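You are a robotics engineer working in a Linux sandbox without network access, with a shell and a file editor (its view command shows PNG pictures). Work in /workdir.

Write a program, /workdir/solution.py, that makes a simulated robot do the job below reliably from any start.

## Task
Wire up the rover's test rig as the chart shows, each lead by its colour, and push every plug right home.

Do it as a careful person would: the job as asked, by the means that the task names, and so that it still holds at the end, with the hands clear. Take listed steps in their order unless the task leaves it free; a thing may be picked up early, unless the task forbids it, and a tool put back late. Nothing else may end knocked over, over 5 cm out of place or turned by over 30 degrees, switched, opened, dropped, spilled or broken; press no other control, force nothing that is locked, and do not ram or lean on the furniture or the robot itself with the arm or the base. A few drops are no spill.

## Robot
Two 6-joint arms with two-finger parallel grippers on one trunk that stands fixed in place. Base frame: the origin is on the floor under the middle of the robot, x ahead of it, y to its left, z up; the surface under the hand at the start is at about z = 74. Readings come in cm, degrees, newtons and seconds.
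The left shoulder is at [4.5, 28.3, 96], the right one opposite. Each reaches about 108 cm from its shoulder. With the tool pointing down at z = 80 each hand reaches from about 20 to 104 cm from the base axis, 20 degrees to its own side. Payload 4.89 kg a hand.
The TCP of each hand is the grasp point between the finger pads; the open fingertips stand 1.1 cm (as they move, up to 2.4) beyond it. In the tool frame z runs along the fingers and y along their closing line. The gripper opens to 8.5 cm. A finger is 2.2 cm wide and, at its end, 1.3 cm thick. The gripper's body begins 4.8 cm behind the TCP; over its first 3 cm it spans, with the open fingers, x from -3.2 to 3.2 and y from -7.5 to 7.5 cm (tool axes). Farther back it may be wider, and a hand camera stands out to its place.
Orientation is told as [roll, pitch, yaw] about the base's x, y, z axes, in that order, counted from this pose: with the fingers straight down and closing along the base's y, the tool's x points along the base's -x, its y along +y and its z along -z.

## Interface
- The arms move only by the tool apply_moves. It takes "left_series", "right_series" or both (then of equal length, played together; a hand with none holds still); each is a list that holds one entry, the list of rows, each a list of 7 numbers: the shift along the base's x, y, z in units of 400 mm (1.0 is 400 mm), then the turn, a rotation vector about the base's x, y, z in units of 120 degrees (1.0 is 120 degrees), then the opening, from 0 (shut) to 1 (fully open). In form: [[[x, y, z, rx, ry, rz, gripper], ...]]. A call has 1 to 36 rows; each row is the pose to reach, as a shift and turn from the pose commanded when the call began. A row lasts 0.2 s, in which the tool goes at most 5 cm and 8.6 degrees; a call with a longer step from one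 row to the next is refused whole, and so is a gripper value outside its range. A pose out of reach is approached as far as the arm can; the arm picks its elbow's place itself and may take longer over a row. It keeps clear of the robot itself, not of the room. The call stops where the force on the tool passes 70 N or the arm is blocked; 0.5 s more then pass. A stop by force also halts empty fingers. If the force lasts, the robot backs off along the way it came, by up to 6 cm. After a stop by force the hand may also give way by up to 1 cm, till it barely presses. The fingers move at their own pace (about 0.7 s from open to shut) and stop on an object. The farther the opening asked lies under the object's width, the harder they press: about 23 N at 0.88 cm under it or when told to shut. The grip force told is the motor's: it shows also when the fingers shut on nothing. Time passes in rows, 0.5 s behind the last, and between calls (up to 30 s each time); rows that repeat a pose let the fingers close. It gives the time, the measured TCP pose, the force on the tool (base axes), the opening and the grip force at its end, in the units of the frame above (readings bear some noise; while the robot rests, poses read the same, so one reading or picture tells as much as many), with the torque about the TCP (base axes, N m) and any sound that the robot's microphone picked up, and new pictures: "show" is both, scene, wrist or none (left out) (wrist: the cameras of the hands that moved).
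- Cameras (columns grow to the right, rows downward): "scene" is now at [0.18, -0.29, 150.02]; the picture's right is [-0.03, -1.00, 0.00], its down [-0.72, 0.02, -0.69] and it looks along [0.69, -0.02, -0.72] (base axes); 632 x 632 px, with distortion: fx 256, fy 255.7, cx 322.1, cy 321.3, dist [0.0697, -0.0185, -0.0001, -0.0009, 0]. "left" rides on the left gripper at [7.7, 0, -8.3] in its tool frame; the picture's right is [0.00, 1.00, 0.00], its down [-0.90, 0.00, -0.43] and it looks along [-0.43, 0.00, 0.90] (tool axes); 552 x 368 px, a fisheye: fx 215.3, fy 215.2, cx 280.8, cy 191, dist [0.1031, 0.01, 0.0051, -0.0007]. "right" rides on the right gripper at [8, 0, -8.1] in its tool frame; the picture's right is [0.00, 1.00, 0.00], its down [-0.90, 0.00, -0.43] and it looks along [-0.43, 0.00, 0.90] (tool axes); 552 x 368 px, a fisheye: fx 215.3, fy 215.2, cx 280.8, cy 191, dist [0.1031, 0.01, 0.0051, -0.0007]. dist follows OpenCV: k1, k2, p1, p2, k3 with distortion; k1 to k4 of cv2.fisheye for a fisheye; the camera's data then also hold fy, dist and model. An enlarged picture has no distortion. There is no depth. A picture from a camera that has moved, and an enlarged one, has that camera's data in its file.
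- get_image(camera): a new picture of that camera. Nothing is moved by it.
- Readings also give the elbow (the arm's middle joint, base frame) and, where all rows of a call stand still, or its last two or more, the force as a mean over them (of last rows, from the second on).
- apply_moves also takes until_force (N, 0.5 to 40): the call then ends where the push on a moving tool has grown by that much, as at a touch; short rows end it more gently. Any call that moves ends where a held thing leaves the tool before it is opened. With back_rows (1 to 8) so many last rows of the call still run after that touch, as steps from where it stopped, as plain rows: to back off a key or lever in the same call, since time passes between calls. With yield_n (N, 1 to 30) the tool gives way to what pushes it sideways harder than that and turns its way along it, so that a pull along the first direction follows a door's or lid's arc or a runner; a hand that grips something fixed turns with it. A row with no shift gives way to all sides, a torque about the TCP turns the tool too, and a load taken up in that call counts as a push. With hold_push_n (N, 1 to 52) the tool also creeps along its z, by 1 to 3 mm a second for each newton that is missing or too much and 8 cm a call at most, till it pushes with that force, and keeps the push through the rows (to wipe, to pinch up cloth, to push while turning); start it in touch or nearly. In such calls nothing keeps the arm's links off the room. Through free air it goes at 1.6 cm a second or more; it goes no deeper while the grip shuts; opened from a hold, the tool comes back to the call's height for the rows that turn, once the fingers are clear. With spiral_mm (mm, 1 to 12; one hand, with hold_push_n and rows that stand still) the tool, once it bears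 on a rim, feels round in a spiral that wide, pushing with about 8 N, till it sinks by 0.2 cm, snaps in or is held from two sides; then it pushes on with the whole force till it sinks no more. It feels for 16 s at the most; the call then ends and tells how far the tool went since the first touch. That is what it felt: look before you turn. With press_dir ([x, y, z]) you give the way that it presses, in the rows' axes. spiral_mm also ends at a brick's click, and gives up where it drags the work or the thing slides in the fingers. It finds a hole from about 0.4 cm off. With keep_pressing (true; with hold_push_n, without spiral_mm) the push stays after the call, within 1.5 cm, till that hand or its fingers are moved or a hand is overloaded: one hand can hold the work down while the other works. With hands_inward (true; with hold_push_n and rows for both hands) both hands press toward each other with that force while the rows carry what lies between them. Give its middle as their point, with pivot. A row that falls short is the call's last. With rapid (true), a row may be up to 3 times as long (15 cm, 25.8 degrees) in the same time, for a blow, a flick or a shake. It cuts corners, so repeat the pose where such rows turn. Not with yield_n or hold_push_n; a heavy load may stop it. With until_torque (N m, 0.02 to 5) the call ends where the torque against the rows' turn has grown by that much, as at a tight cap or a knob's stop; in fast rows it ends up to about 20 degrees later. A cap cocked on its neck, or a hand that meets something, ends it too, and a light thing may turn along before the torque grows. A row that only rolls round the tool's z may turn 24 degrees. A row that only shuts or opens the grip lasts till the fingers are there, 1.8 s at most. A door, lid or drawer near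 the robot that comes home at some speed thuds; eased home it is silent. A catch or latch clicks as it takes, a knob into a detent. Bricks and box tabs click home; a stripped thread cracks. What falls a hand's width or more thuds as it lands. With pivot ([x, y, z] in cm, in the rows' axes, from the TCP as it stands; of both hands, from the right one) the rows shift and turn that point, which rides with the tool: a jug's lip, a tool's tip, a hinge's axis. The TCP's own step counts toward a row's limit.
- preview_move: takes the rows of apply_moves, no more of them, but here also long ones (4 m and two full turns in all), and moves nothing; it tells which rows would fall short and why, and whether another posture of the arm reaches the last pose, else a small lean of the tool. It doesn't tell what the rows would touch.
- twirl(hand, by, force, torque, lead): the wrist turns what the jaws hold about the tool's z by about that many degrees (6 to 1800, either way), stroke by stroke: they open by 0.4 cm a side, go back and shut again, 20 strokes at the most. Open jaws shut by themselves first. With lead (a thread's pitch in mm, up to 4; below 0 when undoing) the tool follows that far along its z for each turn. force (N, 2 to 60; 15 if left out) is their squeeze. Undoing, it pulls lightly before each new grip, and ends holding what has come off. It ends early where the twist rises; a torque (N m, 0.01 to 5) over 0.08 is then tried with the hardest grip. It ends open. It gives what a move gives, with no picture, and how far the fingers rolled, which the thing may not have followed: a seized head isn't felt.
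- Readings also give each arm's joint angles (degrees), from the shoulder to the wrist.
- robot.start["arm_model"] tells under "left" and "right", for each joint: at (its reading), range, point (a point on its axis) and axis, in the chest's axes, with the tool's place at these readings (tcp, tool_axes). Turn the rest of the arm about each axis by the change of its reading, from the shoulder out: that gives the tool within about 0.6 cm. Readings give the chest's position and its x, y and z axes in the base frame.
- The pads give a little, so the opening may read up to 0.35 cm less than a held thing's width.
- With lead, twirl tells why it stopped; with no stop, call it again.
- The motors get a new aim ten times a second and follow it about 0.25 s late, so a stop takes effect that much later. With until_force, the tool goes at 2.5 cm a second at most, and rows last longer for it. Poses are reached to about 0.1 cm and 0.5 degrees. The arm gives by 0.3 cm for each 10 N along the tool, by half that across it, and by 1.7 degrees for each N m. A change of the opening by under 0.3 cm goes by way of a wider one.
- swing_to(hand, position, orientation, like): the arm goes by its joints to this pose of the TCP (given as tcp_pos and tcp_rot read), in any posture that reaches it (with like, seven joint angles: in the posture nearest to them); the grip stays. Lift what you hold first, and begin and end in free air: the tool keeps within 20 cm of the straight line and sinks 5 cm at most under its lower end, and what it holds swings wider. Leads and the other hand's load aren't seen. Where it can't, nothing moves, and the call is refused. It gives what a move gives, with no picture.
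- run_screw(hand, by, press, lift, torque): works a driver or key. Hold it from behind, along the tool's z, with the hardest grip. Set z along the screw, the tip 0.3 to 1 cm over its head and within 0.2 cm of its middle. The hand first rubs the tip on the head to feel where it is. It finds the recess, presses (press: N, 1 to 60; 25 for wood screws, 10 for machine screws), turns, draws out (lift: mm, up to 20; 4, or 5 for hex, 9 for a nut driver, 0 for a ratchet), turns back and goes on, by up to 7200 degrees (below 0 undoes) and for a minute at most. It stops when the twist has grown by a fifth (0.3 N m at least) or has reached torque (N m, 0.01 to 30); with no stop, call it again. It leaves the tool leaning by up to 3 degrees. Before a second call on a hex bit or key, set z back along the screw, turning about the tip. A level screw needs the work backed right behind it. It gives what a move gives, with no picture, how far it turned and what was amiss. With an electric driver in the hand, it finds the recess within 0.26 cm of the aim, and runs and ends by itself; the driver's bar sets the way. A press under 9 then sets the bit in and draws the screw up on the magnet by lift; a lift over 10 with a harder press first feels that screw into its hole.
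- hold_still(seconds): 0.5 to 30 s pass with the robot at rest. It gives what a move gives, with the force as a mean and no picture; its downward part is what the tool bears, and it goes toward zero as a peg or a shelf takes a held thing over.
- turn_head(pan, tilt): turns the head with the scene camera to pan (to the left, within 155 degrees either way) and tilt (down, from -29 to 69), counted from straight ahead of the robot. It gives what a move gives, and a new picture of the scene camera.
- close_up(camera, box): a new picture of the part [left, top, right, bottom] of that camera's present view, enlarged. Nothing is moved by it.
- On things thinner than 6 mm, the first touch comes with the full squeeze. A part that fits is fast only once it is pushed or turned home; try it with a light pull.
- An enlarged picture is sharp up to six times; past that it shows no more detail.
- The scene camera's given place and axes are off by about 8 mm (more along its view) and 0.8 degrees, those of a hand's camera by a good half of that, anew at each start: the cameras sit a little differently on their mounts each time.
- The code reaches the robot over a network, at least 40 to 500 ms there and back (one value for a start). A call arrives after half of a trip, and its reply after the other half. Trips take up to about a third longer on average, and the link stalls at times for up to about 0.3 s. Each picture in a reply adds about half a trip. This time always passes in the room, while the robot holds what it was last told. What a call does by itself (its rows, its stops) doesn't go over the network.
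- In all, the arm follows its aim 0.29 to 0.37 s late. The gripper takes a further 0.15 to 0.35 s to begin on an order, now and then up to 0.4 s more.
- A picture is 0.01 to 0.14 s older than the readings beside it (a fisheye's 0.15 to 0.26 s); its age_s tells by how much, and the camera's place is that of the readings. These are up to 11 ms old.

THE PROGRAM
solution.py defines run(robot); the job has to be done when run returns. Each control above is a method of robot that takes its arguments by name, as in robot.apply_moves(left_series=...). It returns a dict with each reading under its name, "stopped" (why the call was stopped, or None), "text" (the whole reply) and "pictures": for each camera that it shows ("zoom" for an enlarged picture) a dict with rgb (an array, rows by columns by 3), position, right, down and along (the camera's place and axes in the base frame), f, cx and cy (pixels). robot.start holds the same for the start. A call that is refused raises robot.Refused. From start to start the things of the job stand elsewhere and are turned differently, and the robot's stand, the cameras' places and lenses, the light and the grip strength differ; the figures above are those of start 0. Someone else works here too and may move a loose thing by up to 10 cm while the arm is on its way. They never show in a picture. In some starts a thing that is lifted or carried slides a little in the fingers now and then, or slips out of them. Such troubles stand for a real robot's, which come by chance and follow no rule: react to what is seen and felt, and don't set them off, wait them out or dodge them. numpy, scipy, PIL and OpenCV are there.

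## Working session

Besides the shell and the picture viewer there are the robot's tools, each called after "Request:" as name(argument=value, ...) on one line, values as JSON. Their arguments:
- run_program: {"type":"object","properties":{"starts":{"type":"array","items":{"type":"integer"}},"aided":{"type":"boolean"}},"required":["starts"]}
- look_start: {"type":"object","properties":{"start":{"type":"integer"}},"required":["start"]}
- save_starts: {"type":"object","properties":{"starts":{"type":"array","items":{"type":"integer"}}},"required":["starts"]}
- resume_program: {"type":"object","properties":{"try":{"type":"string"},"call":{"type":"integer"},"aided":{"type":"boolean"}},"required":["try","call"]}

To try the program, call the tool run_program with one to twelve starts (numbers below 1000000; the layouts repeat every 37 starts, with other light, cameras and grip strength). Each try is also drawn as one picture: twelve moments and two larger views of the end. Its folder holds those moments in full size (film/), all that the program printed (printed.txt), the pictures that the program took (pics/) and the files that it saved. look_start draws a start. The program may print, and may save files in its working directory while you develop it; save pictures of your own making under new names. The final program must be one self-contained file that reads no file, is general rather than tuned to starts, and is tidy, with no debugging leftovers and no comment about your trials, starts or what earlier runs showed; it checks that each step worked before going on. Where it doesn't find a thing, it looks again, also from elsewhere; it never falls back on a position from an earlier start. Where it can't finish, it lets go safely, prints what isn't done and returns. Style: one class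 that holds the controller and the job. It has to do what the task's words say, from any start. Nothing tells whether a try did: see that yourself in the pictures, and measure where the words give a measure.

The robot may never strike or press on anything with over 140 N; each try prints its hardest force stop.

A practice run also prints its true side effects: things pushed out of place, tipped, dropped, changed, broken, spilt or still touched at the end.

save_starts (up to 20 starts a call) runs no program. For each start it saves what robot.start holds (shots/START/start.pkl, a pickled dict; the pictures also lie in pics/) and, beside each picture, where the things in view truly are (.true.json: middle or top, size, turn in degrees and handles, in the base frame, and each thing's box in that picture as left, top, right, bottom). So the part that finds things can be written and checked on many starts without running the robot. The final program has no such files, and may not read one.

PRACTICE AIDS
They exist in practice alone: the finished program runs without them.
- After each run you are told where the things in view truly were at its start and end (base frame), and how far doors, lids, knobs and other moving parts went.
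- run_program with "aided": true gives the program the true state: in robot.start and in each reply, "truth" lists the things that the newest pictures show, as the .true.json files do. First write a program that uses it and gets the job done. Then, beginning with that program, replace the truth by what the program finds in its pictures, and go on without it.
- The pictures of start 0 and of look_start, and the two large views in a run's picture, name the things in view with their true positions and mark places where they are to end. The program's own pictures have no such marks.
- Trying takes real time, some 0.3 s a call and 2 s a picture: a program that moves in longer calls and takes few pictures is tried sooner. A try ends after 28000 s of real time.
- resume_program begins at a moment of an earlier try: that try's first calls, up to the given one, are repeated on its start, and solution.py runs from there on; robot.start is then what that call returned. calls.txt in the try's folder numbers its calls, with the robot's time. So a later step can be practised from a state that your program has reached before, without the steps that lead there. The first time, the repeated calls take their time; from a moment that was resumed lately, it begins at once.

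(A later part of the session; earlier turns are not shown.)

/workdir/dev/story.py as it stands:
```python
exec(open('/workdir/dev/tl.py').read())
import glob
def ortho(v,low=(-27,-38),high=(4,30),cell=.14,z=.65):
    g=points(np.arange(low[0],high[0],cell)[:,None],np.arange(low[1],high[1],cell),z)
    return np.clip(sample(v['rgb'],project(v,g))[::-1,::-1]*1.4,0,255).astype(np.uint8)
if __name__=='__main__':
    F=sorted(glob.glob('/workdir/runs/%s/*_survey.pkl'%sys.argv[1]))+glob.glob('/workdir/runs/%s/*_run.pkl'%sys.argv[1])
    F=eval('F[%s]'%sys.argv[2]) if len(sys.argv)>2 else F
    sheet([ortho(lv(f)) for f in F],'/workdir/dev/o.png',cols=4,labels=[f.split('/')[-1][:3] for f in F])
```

Request:
run_program(starts=[1,2,3,7,9,10,12,13,4,6,8,14], aided=true)

```text
start 1: the program ran to its end; ended at 592 s after 334 calls; force stops 0; side effects: none; picture: runs/015_start1/film.png
truly, at the start (base frame, cm): white lead middle [61.3, 9.3, 74.3]; white plug middle [73.9, 11.3, 74.6], turned -93.0 degrees; white plug middle [73.6, 5.7, 74.6], turned -93.0 degrees; blue lead middle [57.8, 27.3, 74.3]; blue plug middle [70.5, 28.7, 74.6], turned -97.0 degrees; blue plug middle [69.9, 23.1, 74.6], turned -97.0 degrees; yellow lead middle [55.4, -13.8, 74.3]; yellow plug middle [68.2, -12.5, 74.6], turned -97.0 degrees; yellow plug middle [67.5, -18.1, 74.6], turned -97.0 degrees; green lead middle [58.6, -1.9, 74.3]; green plug middle [71.5, -1.2, 74.6], turned -100.0 degrees; green plug middle [70.6, -6.8, 74.6], turned -100.0 degrees; red lead middle [54.7, -22.2, 74.3]; red plug middle [67.4, -22.4, 74.6], turned -104.0 degrees; red plug middle [66.1, -27.9, 74.6], turned -104.0 degrees
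truly, at the end (base frame, cm): white lead middle [66.1, 15.0, 75.2]; white plug middle [77.9, 24.0, 76.8], turned -89.0 degrees; white plug middle [77.9, 9.1, 76.7], turned -90.0 degrees; blue lead middle [65.8, 12.0, 75.4]; blue plug middle [77.9, 16.0, 76.8], turned -90.0 degrees; blue plug middle [77.9, 5.3, 76.8], turned -90.0 degrees; yellow lead middle [66.0, -6.3, 75.2]; yellow plug middle [78.1, 1.5, 76.8], turned -90.0 degrees; yellow plug middle [78.1, -13.0, 76.8], turned -90.0 degrees; green lead middle [66.3, -11.5, 75.4]; green plug middle [78.1, -2.3, 76.8], turned -90.0 degrees; green plug middle [78.1, -21.0, 76.8], turned -90.0 degrees; red lead middle [66.9, -17.6, 75.5]; red plug middle [78.0, -6.1, 76.8], turned -90.0 degrees; red plug middle [78.0, -29.0, 76.8], turned -90.0 degrees
All ten plugs are home.
t=592 {}

start 2: the program ran to its end; ended at 617 s after 307 calls; force stops 0; side effects: none; picture: runs/015_start2/film.png
truly, at the start (base frame, cm): white lead middle [60.7, 11.8, 74.3]; white plug middle [73.4, 11.4, 74.6], turned -105.0 degrees; white plug middle [72.0, 5.9, 74.6], turned -105.0 degrees; blue lead middle [56.9, 19.9, 74.3]; blue plug middle [69.1, 23.6, 74.6], turned -86.0 degrees; blue plug middle [69.5, 18.0, 74.6], turned -86.0 degrees; yellow lead middle [59.5, -15.7, 74.3]; yellow plug middle [71.4, -13.6, 74.6], turned -80.0 degrees; yellow plug middle [72.4, -19.1, 74.6], turned -80.0 degrees; green lead middle [57.5, 0.1, 74.3]; green plug middle [70.1, -3.0, 74.6], turned -116.0 degrees; green plug middle [67.6, -8.0, 74.6], turned -116.0 degrees; red lead middle [55.1, -27.9, 74.3]; red plug middle [65.3, -20.1, 74.7], turned -66.0 degrees; red plug middle [67.7, -25.2, 74.6],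 turned -65.0 degrees
truly, at the end (base frame, cm): white lead middle [66.3, 14.5, 75.3]; white plug middle [77.9, 24.0, 76.8], turned -89.0 degrees; white plug middle [77.9, 9.1, 76.8], turned -89.0 degrees; blue lead middle [65.8, 11.6, 75.4]; blue plug middle [77.9, 16.0, 76.8], turned -90.0 degrees; blue plug middle [77.9, 5.3, 76.8], turned -91.0 degrees; yellow lead middle [66.3, -4.2, 75.3]; yellow plug middle [78.1, 1.5, 76.8], turned -90.0 degrees; yellow plug middle [78.1, -13.0, 76.8], turned -91.0 degrees; green lead middle [66.3, -11.4, 75.2]; green plug middle [78.1, -2.3, 76.8], turned -90.0 degrees; green plug middle [78.1, -21.0, 76.8], turned -90.0 degrees; red lead middle [66.8, -17.6, 75.4]; red plug middle [78.0, -6.1, 76.8], turned -90.0 degrees; red plug middle [78.0, -29.0, 76.8], turned -90.0 degrees
All ten plugs are home.
t=616 {}

start 3: the program ran to its end; ended at 613 s after 320 calls; force stops 0; side effects: none; picture: runs/015_start3/film.png
truly, at the start (base frame, cm): white lead middle [59.9, 9.5, 74.4]; white plug middle [72.3, 7.1, 74.6], turned -111.0 degrees; white plug middle [70.3, 1.9, 74.6], turned -113.0 degrees; blue lead middle [59.4, 17.3, 74.4]; blue plug middle [72.0, 19.6, 74.6], turned -91.0 degrees; blue plug middle [71.6, 14.3, 74.6], turned -95.0 degrees; yellow lead middle [55.3, -21.8, 74.3]; yellow plug middle [66.5, -15.0, 74.6], turned -75.0 degrees; yellow plug middle [68.0, -20.7, 74.7], turned -70.0 degrees; green lead middle [57.3, -3.2, 74.3]; green plug middle [70.2, -2.9, 74.6], turned -101.0 degrees; green plug middle [69.1, -8.4, 74.6], turned -101.0 degrees; red lead middle [60.5, -26.6, 74.4]; red plug middle [72.2, -31.9, 74.6], turned -121.0 degrees; red plug middle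 [68.7, -36.2, 74.6], turned -126.0 degrees
truly, at the end (base frame, cm): white lead middle [66.0, 11.9, 75.3]; white plug middle [77.9, 19.0, 76.8], turned -90.0 degrees; white plug middle [77.9, 4.1, 76.8], turned -90.0 degrees; blue lead middle [65.7, 5.4, 75.3]; blue plug middle [77.9, 11.0, 76.8], turned -90.0 degrees; blue plug middle [77.9, 0.3, 76.8], turned -90.0 degrees; yellow lead middle [66.8, -11.4, 75.4]; yellow plug middle [78.1, -3.5, 76.8], turned -89.0 degrees; yellow plug middle [78.1, -17.9, 76.8], turned -90.0 degrees; green lead middle [66.4, -15.4, 75.2]; green plug middle [78.1, -7.2, 76.7], turned -90.0 degrees; green plug middle [78.1, -25.9, 76.8], turned -91.0 degrees; red lead middle [67.0, -21.2, 75.9]; red plug middle [78.0, -11.1, 76.8], turned -89.0 degrees; red plug middle [78.0, -34.0, 76.8], turned -90.0 degrees
All ten plugs are home.
t=613 {}

start 7: the program ran to its end; ended at 623 s after 337 calls; force stops 0; side effects: none; picture: runs/015_start7/film.png
truly, at the start (base frame, cm): white lead middle [71.2, 21.1, 74.3]; white plug middle [83.9, 20.9, 74.6], turned -103.0 degrees; white plug middle [82.6, 15.5, 74.6], turned -103.0 degrees; blue lead middle [63.0, 25.7, 74.4]; blue plug middle [75.8, 25.7, 74.6], turned -103.0 degrees; blue plug middle [74.5, 20.2, 74.6], turned -104.0 degrees; yellow lead middle [63.0, -8.5, 74.3]; yellow plug middle [75.6, -2.3, 74.6], turned -67.0 degrees; yellow plug middle [73.4, -5.7, 74.6], turned -52.0 degrees; green lead middle [72.6, 3.3, 74.3]; green plug middle [84.4, 2.9, 74.6], turned -89.0 degrees; green plug middle [84.5, -2.7, 74.6], turned -89.0 degrees; red lead middle [72.1, -15.8, 74.3]; red plug middle [84.8, -14.1, 74.6], turned -95.0 degrees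; red plug middle [84.1, -19.5, 74.6], turned -100.0 degrees
truly, at the end (base frame, cm): white lead middle [76.0, 25.3, 75.5]; white plug middle [87.9, 34.0, 76.8], turned -89.0 degrees; white plug middle [87.9, 19.1, 76.8], turned -90.0 degrees; blue lead middle [76.0, 22.7, 75.3]; blue plug middle [87.9, 26.0, 76.8], turned -91.0 degrees; blue plug middle [87.9, 15.3, 76.8], turned -90.0 degrees; yellow lead middle [76.0, 3.7, 75.2]; yellow plug middle [88.1, 11.5, 76.8], turned -90.0 degrees; yellow plug middle [88.1, -3.0, 76.8], turned -90.0 degrees; green lead middle [77.3, 0.8, 75.3]; green plug middle [88.1, 7.7, 76.8], turned -90.0 degrees; green plug middle [88.1, -11.0, 76.8], turned -90.0 degrees; red lead middle [76.8, -7.5, 75.4]; red plug middle [88.0, 3.9, 76.8], turned -90.0 degrees; red plug middle [88.0, -19.0, 76.8], turned -90.0 degrees
All ten plugs are home.
t=623 {'RADIO': 2}

start 9: the program ran to its end; ended at 658 s after 343 calls; force stops 0; side effects: none; picture: runs/015_start9/film.png
truly, at the start (base frame, cm): white lead middle [61.4, 18.9, 74.4]; white plug middle [73.9, 15.0, 74.6], turned -118.0 degrees; white plug middle [70.4, 10.4, 74.6], turned -117.0 degrees; blue lead middle [57.4, 23.4, 74.3]; blue plug middle [69.8, 26.8, 74.6], turned -87.0 degrees; blue plug middle [69.9, 21.8, 74.7], turned -85.0 degrees; yellow lead middle [66.7, -8.3, 74.3]; yellow plug middle [79.0, -4.4, 74.6], turned -85.0 degrees; yellow plug middle [79.5, -10.0, 74.6], turned -85.0 degrees; green lead middle [66.0, 4.2, 74.3]; green plug middle [78.2, 9.5, 74.6], turned -89.0 degrees; green plug middle [78.3, 3.9, 74.6], turned -89.0 degrees; red lead middle [57.2, -24.8, 74.3]; red plug middle [69.0, -19.8, 74.6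], turned -80.0 degrees; red plug middle [70.0, -25.3, 74.6], turned -80.0 degrees
truly, at the end (base frame, cm): white lead middle [71.0, 21.1, 75.3]; white plug middle [82.9, 29.0, 76.8], turned -89.0 degrees; white plug middle [82.9, 14.1, 76.8], turned -90.0 degrees; blue lead middle [71.9, 16.6, 75.5]; blue plug middle [82.9, 10.3, 76.8], turned -91.0 degrees; blue plug middle [82.9, 21.0, 76.9], turned -90.0 degrees; yellow lead middle [71.8, -3.6, 75.5]; yellow plug middle [83.1, 6.5, 76.8], turned -90.0 degrees; yellow plug middle [83.1, -8.0, 76.8], turned -90.0 degrees; green lead middle [71.4, -6.9, 75.3]; green plug middle [83.1, 2.7, 76.8], turned -90.0 degrees; green plug middle [83.1, -16.0, 76.8], turned -90.0 degrees; red lead middle [72.3, -10.4, 75.7]; red plug middle [82.9, -1.1, 76.9], turned -90.0 degrees; red plug middle [83.0, -24.0, 76.8], turned -91.0 degrees
All ten plugs are home.
t=658 {'CAM': 1}

start 10: the program ran to its end; ended at 585 s after 328 calls; force stops 0; side effects: none; picture: runs/015_start10/film.png
truly, at the start (base frame, cm): white lead middle [68.9, -4.4, 74.3]; white plug middle [79.8, 2.1, 74.6], turned -72.0 degrees; white plug middle [81.6, -3.2, 74.6], turned -72.0 degrees; blue lead middle [68.9, 17.5, 74.3]; blue plug middle [81.5, 19.3, 74.6], turned -95.0 degrees; blue plug middle [81.0, 13.7, 74.6], turned -95.0 degrees; yellow lead middle [60.9, -12.2, 74.3]; yellow plug middle [73.8, -13.2, 74.6], turned -107.0 degrees; yellow plug middle [72.1, -18.5, 74.7], turned -107.0 degrees; green lead middle [72.7, -18.5, 74.3]; green plug middle [85.2, -15.1, 74.6], turned -87.0 degrees; green plug middle [85.4, -20.7, 74.6], turned -87.0 degrees; red lead middle [59.8, -30.7, 74.2]; red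 plug middle [71.4, -25.2, 74.6], turned -77.0 degrees; red plug middle [72.6, -30.7, 74.6], turned -77.0 degrees
truly, at the end (base frame, cm): white lead middle [76.0, 6.7, 75.3]; white plug middle [87.9, 14.0, 76.8], turned -90.0 degrees; white plug middle [87.9, -0.8, 76.8], turned -90.0 degrees; blue lead middle [75.7, 0.3, 75.4]; blue plug middle [87.9, 6.0, 76.8], turned -89.0 degrees; blue plug middle [87.9, -4.6, 76.8], turned -91.0 degrees; yellow lead middle [75.9, -15.5, 75.5]; yellow plug middle [88.1, -8.5, 76.8], turned -90.0 degrees; yellow plug middle [88.1, -22.9, 76.9], turned -90.0 degrees; green lead middle [76.4, -21.2, 75.2]; green plug middle [88.1, -12.2, 76.8], turned -90.0 degrees; green plug middle [88.2, -30.9, 76.8], turned -90.0 degrees; red lead middle [76.9, -27.5, 75.4]; red plug middle [88.0, -16.1, 76.8], turned -90.0 degrees; red plug middle [88.0, -39.0, 76.8], turned -90.0 degrees
All ten plugs are home.
t=585 {}

start 12: the program ran to its end; ended at 975 s after 508 calls; force stops 0; side effects: none; picture: runs/015_start12/film.png
truly, at the start (base frame, cm): white lead middle [57.0, -2.4, 74.3]; white plug middle [66.4, 6.5, 74.6], turned -59.0 degrees; white plug middle [68.8, 1.5, 74.6], turned -61.0 degrees; blue lead middle [54.5, 19.7, 74.3]; blue plug middle [67.2, 20.2, 74.6], turned -100.0 degrees; blue plug middle [66.2, 14.6, 74.6], turned -100.0 degrees; yellow lead middle [56.8, -23.6, 74.4]; yellow plug middle [67.1, -15.8, 74.6], turned -68.0 degrees; yellow plug middle [69.3, -20.8, 74.6], turned -70.0 degrees; green lead middle [60.1, -9.5, 74.4]; green plug middle [72.0, -4.0, 74.6], turned -73.0 degrees; green plug middle [72.8, -9.5, 74.6], turned -80.0 degrees; red lead middle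 [56.3, -27.5, 74.5]; red plug middle [69.1, -28.4, 74.6], turned -106.0 degrees; red plug middle [67.3, -33.8, 74.6], turned -102.0 degrees
truly, at the end (base frame, cm): white lead middle [66.3, 9.7, 75.2]; white plug middle [77.9, 19.0, 76.8], turned -90.0 degrees; white plug middle [77.9, 4.1, 76.8], turned -90.0 degrees; blue lead middle [65.7, 6.7, 75.3]; blue plug middle [77.9, 11.0, 76.8], turned -90.0 degrees; blue plug middle [77.9, 0.4, 76.7], turned -92.0 degrees; yellow lead middle [66.3, -12.8, 75.3]; yellow plug middle [78.1, -3.6, 76.8], turned -86.0 degrees; yellow plug middle [78.1, -17.9, 76.8], turned -92.0 degrees; green lead middle [67.3, -14.9, 75.3]; green plug middle [78.1, -7.3, 76.8], turned -90.0 degrees; green plug middle [78.2, -25.9, 76.8], turned -90.0 degrees; red lead middle [64.9, -22.1, 75.5]; red plug middle [69.1, -22.0, 74.8], turned -141.0 degrees; red plug middle [78.0, -33.9, 76.8], turned -91.0 degrees
Not done: red lead in POWER
t=974 {'DRIVE': 1, 'POWER': 12}

start 13: the program ran to its end; ended at 736 s after 386 calls; force stops 0; side effects: none; picture: runs/015_start13/film.png
truly, at the start (base frame, cm): white lead middle [62.9, 10.7, 74.3]; white plug middle [75.6, 13.4, 74.6], turned -97.0 degrees; white plug middle [74.9, 7.8, 74.6], turned -97.0 degrees; blue lead middle [53.9, 10.2, 74.2]; blue plug middle [65.7, 15.0, 74.6], turned -80.0 degrees; blue plug middle [66.6, 9.5, 74.6], turned -80.0 degrees; yellow lead middle [66.9, -15.9, 74.4]; yellow plug middle [77.8, -10.0, 74.6], turned -75.0 degrees; yellow plug middle [79.9, -14.0, 74.6], turned -74.0 degrees; green lead middle [64.7, -0.8, 74.3]; green plug middle [77.6, 0.9, 74.6], turned -95.0 degrees; green plug middle [77.1, -4.7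, 74.6], turned -95.0 degrees; red lead middle [66.3, -21.5, 74.3]; red plug middle [79.1, -21.6, 74.6], turned -102.0 degrees; red plug middle [77.8, -27.0, 74.6], turned -103.0 degrees
truly, at the end (base frame, cm): white lead middle [71.2, 14.8, 75.4]; white plug middle [82.9, 24.0, 76.8], turned -90.0 degrees; white plug middle [82.9, 9.1, 76.8], turned -90.0 degrees; blue lead middle [70.9, 12.2, 75.3]; blue plug middle [82.9, 16.0, 76.8], turned -90.0 degrees; blue plug middle [82.9, 5.3, 76.8], turned -90.0 degrees; yellow lead middle [71.0, -5.9, 75.2]; yellow plug middle [83.1, 1.5, 76.8], turned -90.0 degrees; yellow plug middle [83.1, -13.0, 76.8], turned -90.0 degrees; green lead middle [71.3, -11.5, 75.5]; green plug middle [83.1, -2.3, 76.8], turned -90.0 degrees; green plug middle [83.1, -21.0, 76.8], turned -90.0 degrees; red lead middle [71.8, -17.4, 75.4]; red plug middle [82.9, -6.1, 76.9], turned -90.0 degrees; red plug middle [83.0, -29.0, 76.8], turned -91.0 degrees
All ten plugs are home.
t=735 {'CAMERA unit': 1, 'POWER': 1}

start 4: the program ran to its end; ended at 770 s after 412 calls; force stops 3, the hardest at 70 N; side effects: none; picture: runs/015_start4/film.png
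truly, at the start (base frame, cm): white lead middle [58.2, 8.3, 74.4]; white plug middle [68.2, 15.9, 74.6], turned -69.0 degrees; white plug middle [70.8, 11.0, 74.6], turned -67.0 degrees; blue lead middle [62.2, 27.9, 74.3]; blue plug middle [74.4, 31.9, 74.6], turned -84.0 degrees; blue plug middle [74.9, 26.3, 74.6], turned -84.0 degrees; yellow lead middle [58.0, -14.8, 74.3]; yellow plug middle [69.3, -8.6, 74.6], turned -74.0 degrees; yellow plug middle [70.9, -14.0, 74.6], turned -74.0 degrees; green lead middle [56.7, 3.3, 74.4]; green plug middle [69.6, 3.0, 74.6], turned -102.0 degrees; green plug middle [68.3, -2.5, 74.6], turned -105.0 degrees; red lead middle [62.3, -28.7, 74.3]; red plug middle [73.2, -22.1, 74.6], turned -72.0 degrees; red plug middle [75.0, -27.4, 74.6], turned -72.0 degrees
truly, at the end (base frame, cm): white lead middle [65.9, 16.9, 74.9]; white plug middle [77.9, 29.0, 76.8], turned -90.0 degrees; white plug middle [75.0, 6.3, 74.7], turned -72.0 degrees; blue lead middle [65.7, 15.9, 75.3]; blue plug middle [77.9, 21.0, 76.8], turned -90.0 degrees; blue plug middle [77.9, 10.3, 76.8], turned -90.0 degrees; yellow lead middle [66.1, 0.7, 75.3]; yellow plug middle [78.1, 6.6, 76.8], turned -93.0 degrees; yellow plug middle [78.1, -8.0, 76.8], turned -91.0 degrees; green lead middle [67.8, -3.8, 75.2]; green plug middle [78.1, 2.6, 76.9], turned -87.0 degrees; green plug middle [78.1, -16.0, 76.8], turned -91.0 degrees; red lead middle [66.8, -12.5, 75.4]; red plug middle [78.0, -1.1, 76.8], turned -90.0 degrees; red plug middle [78.0, -24.0, 76.8], turned -90.0 degrees
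Not done: white lead in GPS
t=770 {'GPS': 12}

start 6: the program ran to its end; ended at 663 s after 322 calls; force stops 0; side effects: none; picture: runs/015_start6/film.png
truly, at the start (base frame, cm): white lead middle [56.6, 2.1, 74.3]; white plug middle [69.2, 3.6, 74.6], turned -96.0 degrees; white plug middle [68.6, -1.9, 74.6], turned -96.0 degrees; blue lead middle [55.0, 16.1, 74.3]; blue plug middle [67.7, 14.4, 74.6], turned -110.0 degrees; blue plug middle [65.8, 9.2, 74.6], turned -110.0 degrees; yellow lead middle [54.3, -26.0, 74.3]; yellow plug middle [66.6, -22.1, 74.6], turned -85.0 degrees; yellow plug middle [67.1, -27.7, 74.6], turned -85.0 degrees; green lead middle [56.7, -10.1, 74.3]; green plug middle [69.0, -6.1, 74.6], turned -84.0 degrees; green plug middle [69.6, -11.6, 74.6], turned -84.0 degrees; red lead middle [57.2, -40.1, 74.3]; red plug middle [69.5, -36.9, 74.6], turned -88.0 degrees; red plug middle [69.7, -42.5, 74.6], turned -88.0 degrees
truly, at the end (base frame, cm): white lead middle [61.0, 6.0, 75.4]; white plug middle [72.9, 14.0, 76.8], turned -90.0 degrees; white plug middle [72.9, -0.9, 76.8], turned -90.0 degrees; blue lead middle [60.7, 0.5, 75.3]; blue plug middle [72.9, 6.0, 76.8], turned -90.0 degrees; blue plug middle [72.9, -4.7, 76.8], turned -90.0 degrees; yellow lead middle [61.1, -16.8, 75.3]; yellow plug middle [73.1, -8.5, 76.8], turned -90.0 degrees; yellow plug middle [73.1, -23.0, 76.9], turned -90.0 degrees; green lead middle [61.5, -20.2, 75.3]; green plug middle [73.1, -12.3, 76.8], turned -90.0 degrees; green plug middle [73.1, -31.0, 76.8], turned -90.0 degrees; red lead middle [61.8, -27.5, 75.4]; red plug middle [73.0, -16.1, 76.8], turned -90.0 degrees; red plug middle [73.0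, -39.0, 76.8], turned -90.0 degrees
All ten plugs are home.
t=663 {'GPS unit': 1}

start 8: the program ran to its end; ended at 996 s after 512 calls; force stops 1, the hardest at 77 N; side effects: none; picture: runs/015_start8/film.png
truly, at the start (base frame, cm): white lead middle [60.3, 21.9, 74.3]; white plug middle [73.1, 22.1, 74.6], turned -101.0 degrees; white plug middle [72.0, 16.6, 74.6], turned -101.0 degrees; blue lead middle [60.9, 33.6, 74.3]; blue plug middle [73.6, 32.1, 74.6], turned -109.0 degrees; blue plug middle [71.8, 26.8, 74.6], turned -109.0 degrees; yellow lead middle [62.0, 2.3, 74.3]; yellow plug middle [74.5, -1.1, 74.6], turned -118.0 degrees; yellow plug middle [71.9, -6.1, 74.6], turned -118.0 degrees; green lead middle [59.2, 10.7, 74.3]; green plug middle [72.2, 10.3, 74.6], turned -104.0 degrees; green plug middle [70.8, 4.9, 74.6], turned -104.0 degrees; red lead middle [58.3, -15.6, 74.3]; red plug middle [71.1, -16.4, 74.6], turned -106.0 degrees; red plug middle [69.5, -21.8, 74.6], turned -106.0 degrees
truly, at the end (base frame, cm): white lead middle [65.9, 26.3, 75.5]; white plug middle [77.9, 34.0, 76.8], turned -90.0 degrees; white plug middle [77.9, 19.1, 76.8], turned -90.0 degrees; blue lead middle [65.8, 21.6, 75.3]; blue plug middle [77.9, 26.0, 76.8], turned -90.0 degrees; blue plug middle [77.9, 15.3, 76.8], turned -91.0 degrees; yellow lead middle [67.6, -1.1, 75.0]; yellow plug middle [78.1, 11.5, 76.8], turned -89.0 degrees; yellow plug middle [77.1, -14.5, 74.6], turned -125.0 degrees; green lead middle [66.4, -1.7, 75.2]; green plug middle [78.1, 7.7, 76.8], turned -90.0 degrees; green plug middle [78.1, -11.0, 76.8], turned -90.0 degrees; red lead middle [66.9, -6.5, 75.4]; red plug middle [78.0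, 3.9, 76.8], turned -90.0 degrees; red plug middle [77.9, -19.0, 76.7], turned -90.0 degrees
Not done: yellow lead in RADIO unit
t=996 {'RADIO': 1, 'RADIO unit': 12}

start 14: the program ran to its end; ended at 136 s after 75 calls; force stops 0; side effects: none; picture: runs/015_start14/film.png
truly, at the start (base frame, cm): white lead middle [64.7, 19.7, 74.3]; white plug middle [77.3, 21.7, 74.6], turned -94.0 degrees; white plug middle [76.9, 16.1, 74.6], turned -94.0 degrees; blue lead middle [66.5, 36.8, 74.3]; blue plug middle [78.6, 32.8, 74.6], turned -121.0 degrees; blue plug middle [75.7, 28.0, 74.6], turned -121.0 degrees; yellow lead middle [63.0, -7.1, 74.3]; yellow plug middle [74.2, -0.7, 74.6], turned -73.0 degrees; yellow plug middle [75.9, -6.0, 74.6], turned -73.0 degrees; green lead middle [68.4, 4.7, 74.3]; green plug middle [80.4, 9.5, 74.6], turned -81.0 degrees; green plug middle [81.3, 4.0, 74.6], turned -81.0 degrees; red lead middle [70.6, -23.6, 74.3]; red plug middle [81.8, -17.5, 74.6], turned -74.0 degrees; red plug middle [83.4, -22.8, 74.6], turned -74.0 degrees
truly, at the end (base frame, cm): white lead middle [64.7, 19.7, 74.3]; white plug middle [77.3, 21.7, 74.6], turned -94.0 degrees; white plug middle [76.9, 16.1, 74.6], turned -94.0 degrees; blue lead middle [66.5, 36.8, 74.3]; blue plug middle [78.6, 32.8, 74.6], turned -121.0 degrees; blue plug middle [75.7, 28.0, 74.6], turned -121.0 degrees; yellow lead middle [63.0, -7.1, 74.3]; yellow plug middle [74.2, -0.7, 74.6], turned -73.0 degrees; yellow plug middle [75.9, -6.0, 74.6], turned -73.0 degrees; green lead middle [68.4, 4.7, 74.3]; green plug middle [80.4, 9.5, 74.6], turned -81.0 degrees; green plug middle [81.3, 4.0, 74.6], turned -81.0 degrees; red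 lead middle [70.6, -23.6, 74.3]; red plug middle [81.8, -17.5, 74.6], turned -74.0 degrees; red plug middle [83.4, -22.8, 74.6], turned -74.0 degrees
The rig was not found.
Not done: white lead in GPS unit, blue lead in CAMERA unit, white lead in GPS, blue lead in CAM, yellow lead in RADIO, green lead in DRIVE, red lead in POWER, yellow lead in RADIO unit, green lead in DRIVER unit, red lead in 12 V unit
t=136 {}
```

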